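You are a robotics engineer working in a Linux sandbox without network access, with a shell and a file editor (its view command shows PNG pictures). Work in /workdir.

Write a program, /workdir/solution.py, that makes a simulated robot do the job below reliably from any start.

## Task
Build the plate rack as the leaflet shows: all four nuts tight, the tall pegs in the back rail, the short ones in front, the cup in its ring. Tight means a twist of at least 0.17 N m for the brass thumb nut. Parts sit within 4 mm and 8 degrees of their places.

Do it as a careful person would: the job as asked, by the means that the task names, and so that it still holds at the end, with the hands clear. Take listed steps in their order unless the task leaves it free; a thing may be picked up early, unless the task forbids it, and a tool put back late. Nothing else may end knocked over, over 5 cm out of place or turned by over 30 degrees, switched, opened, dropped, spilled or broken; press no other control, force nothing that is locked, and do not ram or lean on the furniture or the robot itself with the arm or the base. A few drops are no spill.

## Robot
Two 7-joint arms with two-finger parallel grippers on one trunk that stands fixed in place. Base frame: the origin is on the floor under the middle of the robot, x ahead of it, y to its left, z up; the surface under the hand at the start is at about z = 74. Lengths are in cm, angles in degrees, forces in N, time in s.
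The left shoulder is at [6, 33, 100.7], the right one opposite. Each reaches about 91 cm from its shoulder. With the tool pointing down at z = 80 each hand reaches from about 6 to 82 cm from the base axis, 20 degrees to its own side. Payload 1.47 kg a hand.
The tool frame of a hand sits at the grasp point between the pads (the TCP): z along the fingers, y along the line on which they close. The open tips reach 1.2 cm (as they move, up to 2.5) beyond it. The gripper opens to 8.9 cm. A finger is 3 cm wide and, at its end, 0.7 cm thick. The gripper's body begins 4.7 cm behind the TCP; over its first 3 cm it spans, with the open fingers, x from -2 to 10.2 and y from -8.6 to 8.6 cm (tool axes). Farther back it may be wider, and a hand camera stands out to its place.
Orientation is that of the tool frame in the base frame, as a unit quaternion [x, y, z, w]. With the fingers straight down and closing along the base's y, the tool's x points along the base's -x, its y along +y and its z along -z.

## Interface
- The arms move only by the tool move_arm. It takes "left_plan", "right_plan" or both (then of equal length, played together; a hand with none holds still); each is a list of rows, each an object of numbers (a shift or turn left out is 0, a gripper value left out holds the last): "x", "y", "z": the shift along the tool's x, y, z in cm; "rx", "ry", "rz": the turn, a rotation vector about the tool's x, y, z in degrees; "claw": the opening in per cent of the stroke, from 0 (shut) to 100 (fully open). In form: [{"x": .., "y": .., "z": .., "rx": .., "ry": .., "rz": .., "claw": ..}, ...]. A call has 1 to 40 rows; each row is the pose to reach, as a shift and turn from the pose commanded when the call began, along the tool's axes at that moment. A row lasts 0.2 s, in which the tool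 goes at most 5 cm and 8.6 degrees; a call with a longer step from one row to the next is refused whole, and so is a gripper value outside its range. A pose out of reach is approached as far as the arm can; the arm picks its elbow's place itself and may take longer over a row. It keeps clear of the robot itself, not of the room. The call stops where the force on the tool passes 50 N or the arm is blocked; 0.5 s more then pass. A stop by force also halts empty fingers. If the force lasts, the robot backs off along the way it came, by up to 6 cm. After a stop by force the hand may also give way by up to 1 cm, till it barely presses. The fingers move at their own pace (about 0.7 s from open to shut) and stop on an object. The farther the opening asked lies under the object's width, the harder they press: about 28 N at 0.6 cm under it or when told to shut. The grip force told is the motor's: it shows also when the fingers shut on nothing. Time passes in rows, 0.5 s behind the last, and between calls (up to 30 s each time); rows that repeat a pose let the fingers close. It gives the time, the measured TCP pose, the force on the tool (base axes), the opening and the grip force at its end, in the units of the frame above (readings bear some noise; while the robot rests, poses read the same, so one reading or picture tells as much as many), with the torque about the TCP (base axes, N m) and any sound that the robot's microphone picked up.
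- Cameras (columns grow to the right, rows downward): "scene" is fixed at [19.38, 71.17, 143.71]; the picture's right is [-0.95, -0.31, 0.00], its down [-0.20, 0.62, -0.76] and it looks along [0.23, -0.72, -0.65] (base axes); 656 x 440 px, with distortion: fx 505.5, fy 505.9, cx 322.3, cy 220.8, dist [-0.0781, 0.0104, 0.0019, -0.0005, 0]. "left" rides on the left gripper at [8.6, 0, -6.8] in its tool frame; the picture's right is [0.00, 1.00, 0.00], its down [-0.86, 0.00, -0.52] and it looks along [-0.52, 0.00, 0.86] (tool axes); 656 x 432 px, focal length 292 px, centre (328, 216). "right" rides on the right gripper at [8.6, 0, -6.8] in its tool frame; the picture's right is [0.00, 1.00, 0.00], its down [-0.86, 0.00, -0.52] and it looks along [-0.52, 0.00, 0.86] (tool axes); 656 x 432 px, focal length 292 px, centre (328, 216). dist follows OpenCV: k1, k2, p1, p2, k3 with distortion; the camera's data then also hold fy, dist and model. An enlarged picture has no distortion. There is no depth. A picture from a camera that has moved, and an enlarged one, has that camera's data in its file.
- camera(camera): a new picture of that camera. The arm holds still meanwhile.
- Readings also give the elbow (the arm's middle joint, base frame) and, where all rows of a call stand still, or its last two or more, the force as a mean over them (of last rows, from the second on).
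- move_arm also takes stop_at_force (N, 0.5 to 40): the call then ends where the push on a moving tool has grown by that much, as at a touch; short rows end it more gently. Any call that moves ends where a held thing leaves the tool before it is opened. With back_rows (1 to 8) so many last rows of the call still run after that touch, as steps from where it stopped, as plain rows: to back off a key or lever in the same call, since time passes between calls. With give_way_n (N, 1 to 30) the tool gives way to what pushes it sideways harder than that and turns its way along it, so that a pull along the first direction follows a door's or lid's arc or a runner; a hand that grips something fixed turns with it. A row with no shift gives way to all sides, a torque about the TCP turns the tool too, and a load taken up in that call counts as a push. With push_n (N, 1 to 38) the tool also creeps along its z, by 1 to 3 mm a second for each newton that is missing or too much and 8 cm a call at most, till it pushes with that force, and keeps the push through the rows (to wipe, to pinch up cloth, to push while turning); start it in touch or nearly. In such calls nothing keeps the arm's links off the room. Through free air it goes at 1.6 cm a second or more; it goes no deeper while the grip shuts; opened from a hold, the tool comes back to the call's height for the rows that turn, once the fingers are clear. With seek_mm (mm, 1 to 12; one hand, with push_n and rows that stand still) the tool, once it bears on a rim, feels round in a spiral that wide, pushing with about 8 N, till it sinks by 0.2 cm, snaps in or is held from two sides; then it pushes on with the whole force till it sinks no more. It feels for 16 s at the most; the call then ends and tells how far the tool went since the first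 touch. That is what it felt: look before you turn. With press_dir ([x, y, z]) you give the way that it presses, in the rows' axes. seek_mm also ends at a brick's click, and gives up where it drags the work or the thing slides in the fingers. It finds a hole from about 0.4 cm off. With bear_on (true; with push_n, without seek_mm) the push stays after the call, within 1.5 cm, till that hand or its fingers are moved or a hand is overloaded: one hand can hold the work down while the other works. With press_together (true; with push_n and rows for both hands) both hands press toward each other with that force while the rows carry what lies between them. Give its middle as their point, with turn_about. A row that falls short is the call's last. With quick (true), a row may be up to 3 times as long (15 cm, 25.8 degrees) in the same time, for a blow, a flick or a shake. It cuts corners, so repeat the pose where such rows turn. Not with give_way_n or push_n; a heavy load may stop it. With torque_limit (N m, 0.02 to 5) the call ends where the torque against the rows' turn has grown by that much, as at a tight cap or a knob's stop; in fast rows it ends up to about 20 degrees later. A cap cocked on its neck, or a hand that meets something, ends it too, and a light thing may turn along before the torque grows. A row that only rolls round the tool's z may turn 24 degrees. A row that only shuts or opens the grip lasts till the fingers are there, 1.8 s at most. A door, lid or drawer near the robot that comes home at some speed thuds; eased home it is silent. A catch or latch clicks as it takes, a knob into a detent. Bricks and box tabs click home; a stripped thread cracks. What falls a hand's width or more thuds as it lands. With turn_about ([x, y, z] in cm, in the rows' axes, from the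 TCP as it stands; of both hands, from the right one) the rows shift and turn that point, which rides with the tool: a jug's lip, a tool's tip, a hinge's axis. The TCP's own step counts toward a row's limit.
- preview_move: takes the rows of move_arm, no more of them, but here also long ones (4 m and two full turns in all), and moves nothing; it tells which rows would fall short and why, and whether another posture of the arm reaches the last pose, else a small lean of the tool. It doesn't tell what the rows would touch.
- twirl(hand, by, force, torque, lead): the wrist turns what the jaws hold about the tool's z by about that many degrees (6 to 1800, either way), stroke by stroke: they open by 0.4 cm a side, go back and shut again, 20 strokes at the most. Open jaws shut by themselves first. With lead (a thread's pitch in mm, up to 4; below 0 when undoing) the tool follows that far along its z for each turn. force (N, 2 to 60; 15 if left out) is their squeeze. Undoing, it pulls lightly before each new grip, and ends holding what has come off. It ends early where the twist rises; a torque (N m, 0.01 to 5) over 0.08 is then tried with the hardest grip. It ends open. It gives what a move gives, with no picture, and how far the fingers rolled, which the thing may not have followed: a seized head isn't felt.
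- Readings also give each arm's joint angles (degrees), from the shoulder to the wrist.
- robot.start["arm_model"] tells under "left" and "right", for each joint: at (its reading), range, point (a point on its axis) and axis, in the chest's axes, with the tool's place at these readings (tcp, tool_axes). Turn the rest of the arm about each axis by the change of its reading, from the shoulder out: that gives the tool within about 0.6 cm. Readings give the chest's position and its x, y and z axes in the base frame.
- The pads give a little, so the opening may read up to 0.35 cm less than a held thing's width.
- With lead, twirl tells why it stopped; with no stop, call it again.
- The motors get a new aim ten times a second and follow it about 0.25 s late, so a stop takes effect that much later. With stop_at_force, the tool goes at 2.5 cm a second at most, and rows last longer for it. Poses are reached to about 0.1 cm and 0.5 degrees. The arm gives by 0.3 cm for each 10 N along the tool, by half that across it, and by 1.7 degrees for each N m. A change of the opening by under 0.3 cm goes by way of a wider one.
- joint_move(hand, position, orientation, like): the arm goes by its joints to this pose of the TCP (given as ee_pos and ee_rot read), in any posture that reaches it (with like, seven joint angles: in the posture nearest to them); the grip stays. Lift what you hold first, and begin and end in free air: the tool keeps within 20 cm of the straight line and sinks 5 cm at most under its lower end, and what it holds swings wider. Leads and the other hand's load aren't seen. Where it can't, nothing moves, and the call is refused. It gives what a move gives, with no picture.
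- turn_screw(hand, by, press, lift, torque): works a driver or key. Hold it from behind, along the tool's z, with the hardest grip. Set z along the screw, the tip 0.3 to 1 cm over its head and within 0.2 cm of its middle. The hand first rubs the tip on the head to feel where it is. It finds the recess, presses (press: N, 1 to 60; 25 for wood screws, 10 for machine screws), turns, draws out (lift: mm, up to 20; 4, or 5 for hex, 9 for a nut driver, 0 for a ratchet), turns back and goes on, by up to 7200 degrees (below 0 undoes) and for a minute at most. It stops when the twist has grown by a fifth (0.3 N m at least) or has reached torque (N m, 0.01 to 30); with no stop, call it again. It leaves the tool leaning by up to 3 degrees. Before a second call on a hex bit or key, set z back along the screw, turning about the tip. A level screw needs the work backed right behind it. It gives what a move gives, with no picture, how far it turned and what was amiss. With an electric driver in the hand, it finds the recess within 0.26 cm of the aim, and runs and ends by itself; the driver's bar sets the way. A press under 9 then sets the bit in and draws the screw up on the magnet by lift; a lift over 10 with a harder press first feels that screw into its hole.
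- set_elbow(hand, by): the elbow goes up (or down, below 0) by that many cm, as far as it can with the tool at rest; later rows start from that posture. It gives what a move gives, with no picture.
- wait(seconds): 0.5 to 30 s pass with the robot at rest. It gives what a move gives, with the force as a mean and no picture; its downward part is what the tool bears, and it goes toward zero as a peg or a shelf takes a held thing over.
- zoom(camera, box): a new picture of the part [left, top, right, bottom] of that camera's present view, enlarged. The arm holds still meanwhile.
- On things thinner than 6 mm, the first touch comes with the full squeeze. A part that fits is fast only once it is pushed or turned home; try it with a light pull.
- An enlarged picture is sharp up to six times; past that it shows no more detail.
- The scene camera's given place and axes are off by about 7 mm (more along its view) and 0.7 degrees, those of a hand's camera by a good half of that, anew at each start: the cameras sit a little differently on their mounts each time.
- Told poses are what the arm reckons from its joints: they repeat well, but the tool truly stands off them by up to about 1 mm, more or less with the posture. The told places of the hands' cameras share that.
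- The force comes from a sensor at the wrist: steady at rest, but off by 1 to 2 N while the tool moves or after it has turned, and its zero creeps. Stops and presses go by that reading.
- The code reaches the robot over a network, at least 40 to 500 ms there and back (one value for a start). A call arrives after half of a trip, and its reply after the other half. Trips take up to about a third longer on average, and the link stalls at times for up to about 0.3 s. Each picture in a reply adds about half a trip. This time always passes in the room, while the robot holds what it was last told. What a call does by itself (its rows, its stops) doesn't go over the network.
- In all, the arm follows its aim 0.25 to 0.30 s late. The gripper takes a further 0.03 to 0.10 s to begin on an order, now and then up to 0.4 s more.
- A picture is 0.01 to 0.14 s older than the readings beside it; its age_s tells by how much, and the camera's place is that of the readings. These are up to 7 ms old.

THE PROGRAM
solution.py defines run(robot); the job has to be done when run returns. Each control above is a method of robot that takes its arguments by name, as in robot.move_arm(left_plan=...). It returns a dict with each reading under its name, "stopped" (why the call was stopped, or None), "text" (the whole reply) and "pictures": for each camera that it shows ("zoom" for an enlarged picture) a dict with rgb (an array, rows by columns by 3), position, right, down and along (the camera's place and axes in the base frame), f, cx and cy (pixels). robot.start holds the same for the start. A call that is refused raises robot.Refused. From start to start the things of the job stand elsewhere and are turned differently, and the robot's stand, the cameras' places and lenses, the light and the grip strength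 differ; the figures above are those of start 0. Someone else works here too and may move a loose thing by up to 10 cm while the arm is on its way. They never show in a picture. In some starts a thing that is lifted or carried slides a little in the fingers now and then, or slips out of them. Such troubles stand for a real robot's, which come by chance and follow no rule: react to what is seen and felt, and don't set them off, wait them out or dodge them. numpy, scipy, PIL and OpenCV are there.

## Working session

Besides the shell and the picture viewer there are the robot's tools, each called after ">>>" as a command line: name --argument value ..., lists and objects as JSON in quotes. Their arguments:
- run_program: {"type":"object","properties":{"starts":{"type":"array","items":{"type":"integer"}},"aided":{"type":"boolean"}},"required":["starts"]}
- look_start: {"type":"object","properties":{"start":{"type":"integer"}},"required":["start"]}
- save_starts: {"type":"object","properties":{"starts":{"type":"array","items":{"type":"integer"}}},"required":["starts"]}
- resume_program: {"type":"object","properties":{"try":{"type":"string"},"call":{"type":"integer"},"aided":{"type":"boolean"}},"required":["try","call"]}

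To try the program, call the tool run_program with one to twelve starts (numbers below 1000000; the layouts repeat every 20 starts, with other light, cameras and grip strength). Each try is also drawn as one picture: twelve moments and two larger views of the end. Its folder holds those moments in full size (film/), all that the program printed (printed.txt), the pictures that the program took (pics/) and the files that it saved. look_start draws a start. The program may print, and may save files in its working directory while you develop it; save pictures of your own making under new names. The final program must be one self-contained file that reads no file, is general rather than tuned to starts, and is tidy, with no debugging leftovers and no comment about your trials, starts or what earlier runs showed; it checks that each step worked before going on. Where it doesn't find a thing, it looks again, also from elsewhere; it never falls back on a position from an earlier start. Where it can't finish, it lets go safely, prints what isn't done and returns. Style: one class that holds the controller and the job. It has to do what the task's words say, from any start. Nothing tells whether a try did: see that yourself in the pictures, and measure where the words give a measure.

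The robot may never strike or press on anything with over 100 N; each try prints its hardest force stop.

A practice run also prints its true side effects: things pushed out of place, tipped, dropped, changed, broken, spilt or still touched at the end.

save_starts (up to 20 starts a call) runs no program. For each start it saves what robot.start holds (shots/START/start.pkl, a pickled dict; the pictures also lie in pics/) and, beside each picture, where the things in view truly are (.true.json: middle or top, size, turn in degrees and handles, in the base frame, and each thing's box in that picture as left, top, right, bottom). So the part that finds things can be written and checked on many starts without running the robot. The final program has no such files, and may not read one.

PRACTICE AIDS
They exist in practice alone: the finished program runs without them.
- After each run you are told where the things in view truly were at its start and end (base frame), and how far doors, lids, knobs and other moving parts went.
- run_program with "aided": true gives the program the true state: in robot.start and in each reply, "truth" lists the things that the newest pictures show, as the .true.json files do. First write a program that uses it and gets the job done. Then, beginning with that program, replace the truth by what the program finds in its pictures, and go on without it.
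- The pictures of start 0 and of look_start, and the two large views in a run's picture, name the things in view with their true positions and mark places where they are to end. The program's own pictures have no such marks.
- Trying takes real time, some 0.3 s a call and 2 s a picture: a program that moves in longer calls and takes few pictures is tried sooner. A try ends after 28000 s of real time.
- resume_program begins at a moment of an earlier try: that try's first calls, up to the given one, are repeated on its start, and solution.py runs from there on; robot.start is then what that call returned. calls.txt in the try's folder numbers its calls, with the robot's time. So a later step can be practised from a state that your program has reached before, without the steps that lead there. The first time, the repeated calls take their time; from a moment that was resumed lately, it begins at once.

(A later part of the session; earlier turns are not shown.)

```bash
cd /workdir && wc -l src/*.py && cat src/vision.py
```

```text
  102 src/collect.py
 1080 src/control.py
   65 src/dev.py
  524 src/vision.py
 1771 total
"""Builds the plate rack: bearers, rails, nuts, tall pegs, short pegs, cup.

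Lengths are in cm, angles in degrees.  A pose is a 4 x 4 matrix; a part's own frame has its origin
under the part's middle and x along its length.  A stance is (x, y, z, yaw, tilt) of a hand: yaw is
the heading of its camera side, and tilt leans the fingers toward that side.
"""
from contextlib import suppress
from functools import cache
from itertools import combinations, pairwise, product
from types import SimpleNamespace as Record

import cv2
import numpy as np
from numpy.linalg import inv, norm
from scipy.ndimage import gaussian_filter1d
from scipy.optimize import least_squares
from scipy.spatial import cKDTree
from scipy.spatial.transform import Rotation

# The kit.  The board's origin lies amid its four studs, with x toward the ring.
TABLE = 74.0
BOARD_TOP, NOTCH_FLOOR, STUD_TOP = 1.2, 1.2, 5.5
STUD_X, STUD_Y, BOARD_MIDDLE = 11.2, 4.2, 4.0
RING_X, RING_TOP, RING_RADIUS = 17.6, 1.8, 3.27
PEG_HOLES, PEG_HOLE_DEPTH = (-6.8, -3.4, 0.0, 3.4, 6.8), 1.65
STAND_SLOTS, STAND_ROWS, STAND_FLOOR = (-7.2, -3.6, 0.0, 3.6, 7.2), {'tall peg': -2.8, 'short peg': 2.8}, 0.4
SIZE = {'board': (35.4, 15.4, 1.2), 'stand': (18.0, 9.0, 2.4), 'bearer': (14.0, 2.4, 2.0),
        'rail': (25.6, 2.4, 2.0), 'nut': (2.4, 2.4, 1.47), 'cup': (5.6, 5.6, 9.0),
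        'tall peg': (1.2, 1.2, 11.5), 'short peg': (1.2, 1.2, 7.0), 'stud': (0.6, 0.6, STUD_TOP),
        'leaflet': (42.2, 11.0, 29.5), 'peg top': (1.2, 1.2, 0),
        'frame': (25.6, 10.8, 4.4), 'rack': (25.6, 10.8, 5.87)}  # the board with its rails on; with its nuts too
RAIL_SEATS = [(0, y, BOARD_TOP + NOTCH_FLOOR) for y in (STUD_Y, -STUD_Y)]
NUT_SEATS = [(x, y, SIZE['frame'][2]) for y in (-STUD_Y, STUD_Y) for x in (-STUD_X, STUD_X)]
LEAFLET_LEAN = 0.268
NOTCH_SIDES, KNURL_RADIUS, COLLAR_RADIUS, COLLAR_HEIGHT = (2.96, 5.44), 1.28, .8, .5
BARS, PEGS = ('bearer', 'rail'), ('tall peg', 'short peg')

# How the colour inside an edge differs from that outside.
DARK, BLUE, WARM, PALE, ANY = (-.7, -.6, -.3), (-1, 0, 1), (1, 0, -1), (0, .3, .9), (0, 0, 0)


def pose(place=(0, 0, 0), turn=(0, 0, 0)):
    result = np.eye(4)
    result[:3, :3] = Rotation.from_rotvec(np.radians(turn)).as_matrix()
    result[:3, 3] = place
    return result


def place_and_turn(frame):
    return np.r_[frame[:3, 3], Rotation.from_matrix(frame[:3, :3]).as_rotvec(degrees=True)]


def apply(frame, points):
    return np.asarray(points, float) @ frame[:3, :3].T + frame[:3, 3]


def heading(vector):
    return np.degrees(np.arctan2(vector[1], vector[0]))


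def wrap(angle, period=360):
    return (angle + period / 2) % period - period / 2


def tool_pose(stance):
    return pose(stance[:3], (0, 0, stance[3])) @ np.diag([1., -1, -1, 1]) @ pose(turn=(0, stance[4], 0))


def middle_of(kind, frame):
    return apply(frame, (0, 0, SIZE[kind][2] / 2))


def top_of(kind, frame):
    return apply(frame, hull(kind))[:, 2].max()


def upright(frame):
    return frame[2, 2] > .97


def long_heading(kind, frame):
    """The heading along which a part lies."""
    return heading(frame[:, 0 if kind in BARS or abs(frame[2, 2]) > .97 else 2])


def turned(kind, frame, turn):
    """A part's pose, turned about its middle."""
    return frame @ pose((0, 0, SIZE[kind][2] / 2), turn) @ pose((0, 0, -SIZE[kind][2] / 2))


def corners(xs, ys, zs):
    return np.array(list(product(xs, ys, zs)), float)


def finger_reach(opening):
    """How far the fingertips stand beyond the TCP."""
    return np.interp(opening, (0, 2.5, 4.5, 6.5, 8.9), (2.5, 2.5, 2.35, 2.0, 1.2))


@cache
def hull(kind):
    """Points round a part, in its own frame."""
    length, width, height = SIZE[kind]
    if kind == 'board':
        top = corners(np.linspace(-length, length, 45) / 2, np.linspace(-width, width, 20) / 2, (height,))
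        return np.vstack([top + (BOARD_MIDDLE, 0, 0), circle((RING_X, 0, RING_TOP), RING_RADIUS, ANY)[:, :3]])
    if length != width:
        rings = [rectangle(-length / 2, length / 2, width / 2, z, ANY, .8, 0) for z in (0, height)]
    else:
        rings = [circle((0, 0, z), width / 2, ANY, 8 + 4 * int(width)) for z in np.linspace(0, height, int(height) + 2)]
    return np.vstack(rings)[:, :3]


# Edge models: each row is a point, the edge's direction (inside to its left) and a colour cue.

def circle(middle, radius, cue, count=24):
    angle = np.arange(count) * 2 * np.pi / count
    cos, sin, zero = np.cos(angle), np.sin(angle), 0 * angle
    return np.c_[np.c_[cos, sin, zero] * radius + middle, -sin, cos, zero, np.tile(cue, (count, 1))]


def line(start, end, cue, step=0.5, spare=0.2):
    way = np.subtract(end, start)
    length = norm(way)
    along = np.linspace(spare, length - spare, max(2, int(length / step)))[:, None]
    return np.c_[start + along * way / length, np.tile(np.r_[way / length, cue], (len(along), 1))]


def rectangle(x0, x1, half, z, cue, step=0.5, spare=0.3):
    ends = [(x0, -half, z), (x1, -half, z), (x1, half, z), (x0, half, z)]
    return np.vstack([line(ends[i - 1], ends[i], cue, step, spare) for i in range(4)])


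def flanks(x, y, radius, z0, z1, eye, cue, step=0.3):
    """The two sides and the near half of the foot of an upright cylinder, as seen from the eye."""
    toward = eye[:2] - (x, y)
    if norm(toward) < 3 * radius:
        return np.empty((0, 9))
    facing, half = np.radians(heading(toward)), np.arccos(radius / norm(toward))
    right, left = [(x + radius * np.cos(a), y + radius * np.sin(a)) for a in (facing + half, facing - half)]
    foot = circle((x, y, z0), radius, cue, 60 if radius == .6 else 16)
    return np.vstack([line((*right, z0), (*right, z1), cue, step), line((*left, z1), (*left, z0), cue, step),
                      foot[(foot[:, :2] - (x, y)) @ toward > .3 * radius * norm(toward)]])


def moved_model(model, frame):
    return np.c_[apply(frame, model[:, :3]), model[:, 3:6] @ frame[:3, :3].T, model[:, 6:]]


def edges(kind, eye):
    """The edges by which a part is known, as seen from the eye (both in the part's frame)."""
    length, width, height = SIZE[kind]
    if kind == 'rail':
        parts = [circle((x, 0, height - .05), .64, DARK) for x in PEG_HOLES]
        parts += [circle((x, 0, height), .35, DARK, 16) for x in (-STUD_X, STUD_X)]
        parts += [rectangle(-length / 2, length / 2, width / 2, height, ANY, 1)]
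    elif kind == 'frame':
        parts = [moved_model(part, pose(seat)) for seat in RAIL_SEATS for part in edges('rail', eye)]
    elif kind == 'rack':
        parts = [part[abs(part[:, 0]) < STUD_X - 2.5] for part in edges('frame', eye)]
        parts += [moved_model(part, pose(seat)) for seat in NUT_SEATS for part in edges('nut', eye)]
        parts += [circle((RING_X, 0, RING_TOP), RING_RADIUS, ANY)]
    elif kind == 'bearer':
        holes = np.vstack([circle((x, 0, NOTCH_FLOOR), .35, DARK, 32) for x in (-STUD_Y, STUD_Y)])
        leaves_notch = holes[:, 0] + (eye[0] - holes[:, 0]) * (height - NOTCH_FLOOR) / (eye[2] - NOTCH_FLOOR)
        parts = [holes[abs(abs(leaves_notch) - STUD_Y) < 1.1]]
        parts += [rectangle(a, b, width / 2, height, ANY, .35) for a, b in ((-7, -5.44), (-2.96, 2.96), (5.44, 7))]
    elif kind == 'nut':
        parts = [circle((0, 0, height), .33, DARK), circle((0, 0, height - .05), 1.15, ANY, 32)]
    elif kind == 'cup':
        parts = [circle((0, 0, height), 2.4, DARK, 40), circle((0, 0, height), 2.8, ANY),
                 flanks(0, 0, 2.8, 0, height, eye, ANY, 1)]
    elif kind == 'stand':
        parts = [rectangle(-length / 2, length / 2, width / 2, height, PALE)]
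    elif kind == 'leaflet':
        up = np.array([0, LEAFLET_LEAN, 1]) * 12
        left, right = np.array([[-length / 2, 0, 0], [length / 2, 0, 0]])
        parts = [line(left + up, left, PALE), line(left, right, PALE), line(right, right + up, PALE)]
    elif kind == 'board':
        parts = [rectangle(BOARD_MIDDLE - length / 2, BOARD_MIDDLE + length / 2, width / 2, height, BLUE, 1, 1.8),
                 circle((RING_X, 0, RING_TOP), RING_RADIUS, ANY)]
        parts += [flanks(x, y, .28, BOARD_TOP, STUD_TOP, eye, WARM)
                  for x, y in product((-STUD_X, STUD_X), (-STUD_Y, STUD_Y))]
    elif kind == 'peg top':
        parts = [circle((0, 0, -.06), .56, ANY, 48)]
    else:
        parts = [circle((0, 0, height - .1), .6, ANY, 48), flanks(0, 0, .6, .1, height, eye, WARM, .6)]
    return parts


def cylinder(radius, z0, z1, eye):
    """The outline of a cylinder round the z axis."""
    toward = eye[:2] / norm(eye[:2])
    parts = []
    for z, faces_eye in ((z0, eye[2] < z0), (z1, eye[2] > z1)):
        rim = circle((0, 0, z), radius, ANY, 56 if z1 - z0 > 2 else 32)
        parts.append(rim[rim[:, :2] @ toward * (-1 if faces_eye else 1) > .55 * radius])
    for side in (-1, 1):
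        angle = np.radians(heading(toward)) + side * np.arccos(min(1, radius / norm(eye[:2])))
        x, y = radius * np.cos(angle), radius * np.sin(angle)
        parts.append(line((x, y, z0), (x, y, z1), ANY, (z1 - z0) / 16))
    return parts


def prism(profile, half, eye):
    """The edges that a bar shows; its profile runs from its foot over its top, toward greater x."""
    ends = [((x, -half, z), (x, half, z)) for x, z in profile]
    ends += [((x0, y, z0), (x1, y, z1)) for (x0, z0), (x1, z1) in pairwise(profile + profile[:1]) for y in (-half, half)]
    model = np.vstack([line(a, b, ANY, np.sqrt(norm(np.subtract(b, a))) / 3.5) for a, b in ends])
    sight = eye - model[:, :3]
    x, y, z = (model[:, :3] + np.multiply.outer((.05, .2, .5, 1, 1.7), sight / norm(sight, axis=1, keepdims=True))).T
    inside = (abs(y) < half) & (z > 0) & (z < np.interp(x, *zip(*profile)))
    return [model[~inside.any(axis=1)]]


def outline(kind, eye):
    """Like edges, but for a part that may lie any way up."""
    length, width, height = SIZE[kind]
    slant = (eye[2] - height / 2) / norm(eye)
    if kind in BARS:
        inner, outer = NOTCH_SIDES
        side = [(length / 2, 0), (length / 2, height)]
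        if kind == 'bearer':
            side += [(outer, height), (outer, NOTCH_FLOOR), (inner, NOTCH_FLOOR), (inner, height)]
        parts = prism([(-x, z) for x, z in side] + side[::-1], width / 2, eye)
        if kind == 'rail' and slant > .2:
            parts += [circle((x, 0, height), .64, ANY, 10) for x in PEG_HOLES]
        if slant < -.4:
            parts += [circle((side * (length / 2 - (1.6 if kind == 'rail' else 2.8)), 0, 0), .35, ANY, 10) for side in (-1, 1)]
    elif kind == 'nut' and abs(slant) > .72:
        face = ((height, .33), (height - .05, 1.17)) if slant > 0 else ((0, .43), (0, COLLAR_RADIUS))
        parts = cylinder(width / 2, COLLAR_HEIGHT, height, eye)[:2] + [circle((0, 0, z), radius, ANY) for z, radius in face]
    elif kind == 'nut':
        model = np.vstack(cylinder(KNURL_RADIUS, COLLAR_HEIGHT, height, eye))
        under_collar = (model[:, 2] == COLLAR_HEIGHT) & (abs(model[:, :2] @ eye[:2]) > .9 * norm(eye[:2]))
        model = np.vstack([model[~under_collar], cylinder(COLLAR_RADIUS, 0, COLLAR_HEIGHT, eye)[0]])
        model[:, 3:6] *= np.sign(np.cross(model[:, 3:6], (0, 0, 1) - model[:, :3]) @ eye)[:, None]
        parts = [model + np.r_[np.zeros(6), WARM]]
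        if abs(slant) > .45:
            parts += [circle((0, 0, height * (slant > 0)), .35, np.sign(slant) * np.array(DARK))]
    elif kind in PEGS and eye[2] > 1.5 * norm(eye[:2]):
        parts = cylinder(width / 2, 2, height, eye)[1:]  # its foot may stand in a hole
    else:
        parts = cylinder(width / 2, 0, height, eye)
        if kind == 'cup' and slant > .2:
            parts += [circle((0, 0, height), 2.4, ANY, 32)]
    return parts


def project(view, points):
    local = apply(inv(view.camera), points)
    return view.centre + view.f * local[..., :2] / np.maximum(local[..., 2:], .5)


def colours(image, pixels):
    pixels = pixels.astype(np.float32)
    return cv2.remap(image, pixels[..., 0], pixels[..., 1], cv2.INTER_LINEAR, borderMode=cv2.BORDER_REPLICATE)


def cover(view, points):
    """Marks what lies behind these points as hidden."""
    outline = cv2.convexHull(np.clip(project(view, points), -2e4, 2e4).astype(np.int32))
    cv2.fillConvexPoly(view.clear, outline, 0)


def shown(view, pixels):
    height, width = view.clear.shape
    u, v = np.moveaxis(np.clip(pixels + .5, 0, (width - 1, height - 1)).astype(int), -1, 0)
    return view.clear[v, u] > 0


def make_view(picture, tool, mount, opening):
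    rgb = picture['rgb'].astype(np.float32)
    view = Record(rgb=rgb, tool=tool, camera=tool @ mount, f=picture['f'],
                  centre=np.array([picture['cx'], picture['cy']]) - .5, clear=np.zeros(rgb.shape[:2], np.uint8))
    view.clear[4:-4, 4:-4] = 1
    tip, inner = finger_reach(opening), opening / 2 - .15
    for side in (-1, 1):
        pad = np.vstack([corners((-1.6, 1.6), (inner, inner + .9), (tip,)),
                         corners((-1.6, 1.6), (inner, inner + 1.5), (tip - 4,))])
        link = np.vstack([corners((-1.6, 1.6), (inner, inner + 2), (tip - 4,)),
                          corners((-1.9, 1.9), (1, inner + 4.5), (tip - 7, -8))])
        for points in (pad, link):
            cover(view, apply(tool, points * (1, side, 1)))
    return view


def vivid(view):
    """The view with stronger colours and weaker shadows and glints."""
    tones = np.log(view.rgb + 8)
    grey = tones.mean(axis=2, keepdims=True)
    rgb = 100 + 40 * (grey - 4.7) + 250 * cv2.GaussianBlur(tones - grey, (0, 0), .8)
    return Record(**{**vars(view), 'rgb': np.maximum(rgb, 0)})


def match_edges(view, model, frame, reach):
    """Seeks each model edge in the picture, up to reach cm across it."""
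    points = apply(frame, model[:, :3])
    pixels = project(view, points)
    seen = shown(view, pixels)
    if seen.sum() < 8:
        return None
    model, points, pixels = model[seen], points[seen], pixels[seen]
    tangent = project(view, points + .01 * model[:, 3:6] @ frame[:3, :3].T) - pixels
    tangent /= norm(tangent, axis=1, keepdims=True) + 1e-12
    inward = tangent[:, ::-1] * (1, -1)
    scale = view.f / apply(inv(view.camera), points)[:, 2]
    span = np.maximum(reach * scale, 2.5)
    blur = max(.6, .012 * np.median(scale), np.median(span) / 12)
    step = blur / 1.5
    count = int(np.percentile(span, 80) / step) + 5
    offsets = np.arange(-count, count + 1) * step
    across = pixels[:, None] + offsets[:, None] * inward[:, None]
    lanes = np.array([colours(view.rgb, across + s * blur * tangent[:, None]) for s in (-2, -1, 0, 1, 2)])
    lanes *= 3.8 / (lanes.mean(axis=(0, 2, 3), keepdims=True) + 30)
    slope = gaussian_filter1d(lanes.mean(axis=0), 1.5, axis=1, order=1)
    slope_along = gaussian_filter1d(lanes[3:].sum(axis=0) - lanes[:2].sum(axis=0), 1.5, axis=1) / 9
    cue = model[:, 6:]
    strength = np.where(cue.any(axis=1, keepdims=True), np.einsum('nkc,nc->nk', slope, cue), norm(slope, axis=2))
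    before, here, after = strength[:, :-2], strength[:, 1:-1], strength[:, 2:]
    window = np.maximum(1 - (offsets[1:-1] / (1.2 * span[:, None])) ** 2, 0)
    merit = here * window * (here > before) * (here >= after)
    best = np.arange(len(model)), merit.argmax(axis=1)
    bend = np.minimum(before[best] - 2 * here[best] + after[best], -1e-9)
    shift = offsets[1:-1][best[1]] + step * np.clip((before[best] - after[best]) / (2 * bend), -1, 1)
    shift += np.clip(slope[best].mean(axis=1), -.7, .7)  # light bleeds over an edge's dark side
    parallel = abs(np.sum(slope[best] * slope_along[best], axis=1)) < .45 * np.sum(slope[best] ** 2, axis=1)
    return Record(view=view, points=model[:, :3], pixels=pixels + shift[:, None] * inward, inward=inward, scale=scale,
                  weight=np.clip((merit[best] - .025) / .06, 0, 1) * np.where(parallel, 1, .15), seen=seen)


def misfit(match, frame):
    """How far the matched edges lie from the model's, in pixels."""
    return np.sum((match.pixels - project(match.view, apply(frame, match.points))) * match.inward, axis=1)


def fit(view, kind, frame, loose, reaches=(.6, .3, .15, .1), model=edges, more_views=()):
    """Moves a part's pose onto its edges; loose says how far each of its six freedoms may be off."""
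    basis, pivot = np.diag(loose)[np.nonzero(loose)], pose((0, 0, SIZE[kind][2] / (1 if model is edges else 2)))
    change = np.zeros(len(basis))

    def moved(amounts):
        return frame @ pivot @ pose(*(amounts @ basis).reshape(2, 3)) @ inv(pivot)

    def errors(amounts):
        return np.concatenate([misfit(match, moved(amounts)) for match in matches])

    for reach in reaches:
        now = moved(change)
        matches = [match_edges(one, np.vstack(model(kind, apply(inv(now), one.camera[:3, 3]))), now, reach)
                   for one in (view, *more_views)]
        if None in matches:
            return Record(pose=frame, share=0, met=0, seen=0, match=None)
        scale, weight = np.hstack([(match.scale, match.weight) for match in matches])
        noise = np.hypot(.4, (.025 if model is edges and kind != 'peg top' else .04) * scale)
        for narrowing in (1, .6, .35):
            error = errors(change)
            slopes = np.column_stack([(error - errors(change + 1e-3 * unit)) * 1e3 for unit in np.eye(len(basis))])
            limit = np.maximum(narrowing * reach * scale, noise)
            weighted = slopes.T * weight / (1 + (error / limit) ** 2) ** 2 / (2 * limit) ** 2
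            change += np.linalg.solve(weighted @ slopes + np.eye(len(basis)), weighted @ error - change)
    good = (abs(errors(change)) < 2.5 * noise) & (weight > .2)
    matches[0].good = good[:len(matches[0].points)]
    return Record(pose=moved(change), share=good.mean(), met=good.sum(), match=matches[0],
                  seen=min(match.seen.mean() for match in matches))


def plan_slopes(view, z, cue, cell, blur):
    """The picture laid onto a level: the places of its cells and the cue's slope, as complex numbers up to 1.

    Without a cue the slope is squared, so that it is the same whichever side of an edge is the brighter.
    """
    height = view.camera[2, 3] - z
    middle, radius = view.camera[:2, 3] + view.camera[:2, 2] * height, min(45, (1.5 if any(cue) else .9) * height)
    span = np.arange(-radius, radius, cell)
    places = np.stack(np.broadcast_arrays(middle[0] + span, middle[1] + span[:, None], z), axis=-1)
    pixels = project(view, places)
    down, across = np.gradient(cv2.GaussianBlur(np.log(colours(view.rgb, pixels) + 20), (0, 0), blur), axis=(0, 1))
    slope = (across + 1j * down) * 2.5 * blur
    slope, faint = (slope @ np.float32(cue), .08) if any(cue) else (np.mean(slope ** 2, axis=2), .012)
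    return places, slope / (abs(slope) + faint) * shown(view, pixels)


def outline_score(slope, model, cell):
    """How well the slopes point into an outline, for each place of it."""
    half = int(abs(model[:, :2]).max() / cell) + 2
    kernel = np.zeros((2 * half + 1, 2 * half + 1), np.complex64)
    column, row = np.round(model[:, :2].T / cell).astype(int) + half
    np.add.at(kernel, (row, column), (1j * model[:, 3] - model[:, 4]) ** (1 if model[0, 6:].any() else 2) / len(model))
    return sum(cv2.filter2D(part(slope), -1, part(kernel), borderType=cv2.BORDER_CONSTANT) for part in (np.real, np.imag))


def peaks(score, least, apart):
    found = np.argwhere((score > least) & (score >= cv2.dilate(score, np.ones((apart, apart)))))
    return sorted(map(tuple, found), key=lambda cell: -score[cell])


def rounds(view, z, radius, cue=DARK):
    """Middles of round things on a level, the clearest first."""
    cell = .09 if radius < 1 else .14
    places, slope = plan_slopes(view, z, cue, cell, 1.2)
    score = outline_score(slope, circle((0, 0, 0), radius, cue, 96), cell)
    return [places[at] for at in peaks(score, .5 if any(cue) else .25, 9)[:40]]


def outlines(view, model, yaws, level=TABLE, cell=.35, count=4):
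    """Poses on a level at which a flat outline may lie."""
    places, slope = plan_slopes(view, level + model[0, 2], model[0, 6:], cell, 1.3)
    scores = [outline_score(slope, moved_model(model, pose(turn=(0, 0, yaw))), cell) for yaw in yaws]
    best = np.take(yaws, np.argmax(scores, axis=0))
    return [pose((*places[at][:2], level), (0, 0, best[at]))
            for at in peaks(np.max(scores, axis=0), .3, int(3.2 / cell))[:count]]


def guesses(view, kind, level):
    """Rough poses at which a part of this kind may stand on a level."""
    length, width, height = SIZE[kind]
    if kind == 'leaflet':
        foot = line((-length / 2, 0, 0), (length / 2, 0, 0), PALE, .3)
        return [frame @ pose((x, 0, 0)) for frame in outlines(view, foot, range(-120, -58, 2)) for x in range(-9, 10)]
    if kind in ('board', 'stand'):
        top = rectangle(-length / 2, length / 2, width / 2, height, BLUE if kind == 'board' else PALE, .3)
        origin = pose((-BOARD_MIDDLE if kind == 'board' else 0, 0, 0))
        return [frame @ pose(turn=(0, 0, yaw)) @ origin
                for frame in outlines(view, top, range(0, 180, 3)) for yaw in (0, 180)]
    if kind in ('nut', 'cup'):
        return [pose((x, y, level)) for x, y, _ in rounds(view, level + height, .33 if kind == 'nut' else 2.4)]
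    z, radius, apart = (height, .64, 13.6) if kind == 'rail' else (NOTCH_FLOOR, .35, 2 * STUD_Y)
    return [pose((*(a + b)[:2] / 2, level), (0, 0, heading(b - a)))
            for a, b in combinations(rounds(view, level + z, radius), 2) if abs(norm(b - a) / apart - 1) < .05]


def stray_guesses(view, kind, level, count):
    """Rough poses at which a part of this kind may lie on a level, any way up."""
    _, width, height = SIZE[kind]
    if kind in PEGS:
        standing = [pose((x, y, level)) for x, y, _ in rounds(view, level + height, .56, ANY)[:count]]
    else:
        standing = guesses(view, kind, level)[:2 * count]
    lying = turned(kind, pose((0, 0, (width - height) / 2)), (90, 0, 0) if kind in BARS else (0, 90, 0))
    shape = moved_model(np.vstack(outline(kind, apply(inv(lying), (0, 0, 99)))), lying)
    shape[:, 2] = width / 2
    found = outlines(view, shape, range(0, 360 if kind in ('nut', 'bearer') else 180, 10 if kind == 'nut' else 3), level,
                     .15 if kind in PEGS + ('nut',) else .25, count)
    turns = [(roll, 0, 0) for roll in range(0, 360, 45)] if kind in BARS else \
        [(0, pitch, 0) for pitch in ((0, -12, 12, -24, 24) if kind in PEGS else (0, -40, 140, 180))]
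    return (standing + [turned(kind, frame, (0, 180, 0)) for frame in standing if kind in ('nut', 'bearer')] +
            [turned(kind, frame @ lying, turn) for frame in found for turn in turns])


def look_alikes(kind, frame):
    """Other poses in which a part would show about the same outline."""
    if kind != 'nut':
        return [turned(kind, frame, (180, 0, 0))] * (kind not in PEGS)
    rests = [(0, 0), (0, 180), *product(range(0, 360, 30), (45, 90))]
    return [turned(kind, pose(middle_of(kind, frame) - (0, 0, SIZE[kind][2] / 2), (0, 0, yaw)), (0, pitch, 0))
            for yaw, pitch in rests]


def warm_coloured(view, kind, frame):
    """Whether a supposed stray part looks like wood or brass all along."""
    spots = apply(frame, np.vstack(outline(kind, apply(inv(frame), view.camera[:3, 3])))[:, :3])
    red, _, blue = colours(view.rgb, project(view, .8 * spots + .2 * middle_of(kind, frame))[None])[0].T + 1
    view.tint = np.percentile(blue / red, 25 if kind == 'nut' else 60)  #D
    warm = np.percentile(blue / red, 15) < .85 if kind == 'nut' else np.percentile(blue / red, 60) < .72
    return warm and np.median(red) > (.25 if kind == 'bearer' else .5) * np.median(view.rgb[..., 0])


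def right_colour(view, kind, frame):
    """Whether the top of a supposed part has the tint of its material."""
    radius, least, most = {'nut': (.75, (.72, .2), (1.1, 1.1)), 'cup': (2.6, (.6, .2), (1, .8)),
                           'stand': (1.5, (.85, .7), (1.2, 1.3)), 'leaflet': (0, (.85, .7), (1.2, 1.3))}.get(kind, (1, 0, 9))
    spots = line((-15, .3, 1.1), (15, .3, 1.1), ANY) if kind == 'leaflet' else circle((0, 0, SIZE[kind][2]), radius, ANY)
    pixels = project(view, apply(frame, spots[:, :3]))
    colour = np.median(colours(view.rgb, pixels[None])[0], axis=0) + 1
    return np.all(colour[1:] / colour[0] > least) and np.all(colour[1:] / colour[0] < most)


def upright_freedom(kind, height=0.):
    """The freedoms of a part that stands on something level."""
    return 1, 1, height, 0, 0, 0 if SIZE[kind][0] == SIZE[kind][1] else 10


def stray_freedom(kind, scale=1.):
    return np.multiply((.6, .6, .6, 8, 4, 4) if kind in BARS else (.6, .6, .6, 6, 6, 0), scale * (1 + (kind == 'cup')))


def convincing(kind, result, seen=.5, expected=False):
    """Whether enough edges were in view and were met; less will do for a part that is expected there."""
    return result.seen > seen and result.share > CONVINCING_SHARE[kind] - .12 * expected


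def detect(view, kind, level=TABLE, height_doubt=0.):
    """Poses of all parts of a kind that the view shows, the clearest first."""
    fits = [fit(view, kind, guess, upright_freedom(kind, height_doubt)) for guess in guesses(view, kind, level)]
    found = []
    for one in sorted(fits, key=lambda one: -one.share * one.seen):
        apart = all(norm(one.pose[:2, 3] - other[:2, 3]) > .9 * SIZE[kind][1] for other in found)
        if apart and convincing(kind, one) and right_colour(view, kind, one.pose):
            found.append(pose((*one.pose[:2, 3], level), (0, 0, heading(one.pose[:, 0]))))
    return found


CONVINCING_SHARE = {'board': .62, 'stand': .55, 'leaflet': .86, 'bearer': .76, 'rail': .76, 'nut': .78, 'cup': .76,
                    'frame': .7, 'rack': .7, 'peg top': .62, 'tall peg': .8, 'short peg': .8, 'stray': .76}
NOMINAL_MOUNT = pose((8.65, 0, -6.76), (0, -31.13, 0)) @ pose(turn=(0, 0, 90))


def refine_mount(mount, sightings, rails):
    """Solves for a camera's mount and the rails' poses from pairs of a rail's number and its matched edges."""
    def unpack(values):
        return (mount @ pose(values[:3], values[3:6]),
                [rail @ pose((x, y, 0), (0, 0, yaw)) for rail, (x, y, yaw) in zip(rails, values[6:].reshape(-1, 3))])

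    def errors(values):
        trial_mount, trial_rails = unpack(values)
        result = []
        for number, match in sightings:
            match.view.camera = match.view.tool @ trial_mount
            result.append((misfit(match, trial_rails[number]) / match.scale)[match.good])
        return np.concatenate(result + [values[:6] * .3])

    solution = least_squares(errors, np.zeros(6 + 3 * len(rails)), loss='soft_l1', f_scale=.05)
    return (*unpack(solution.x), solution.fun[:-6].std())
```

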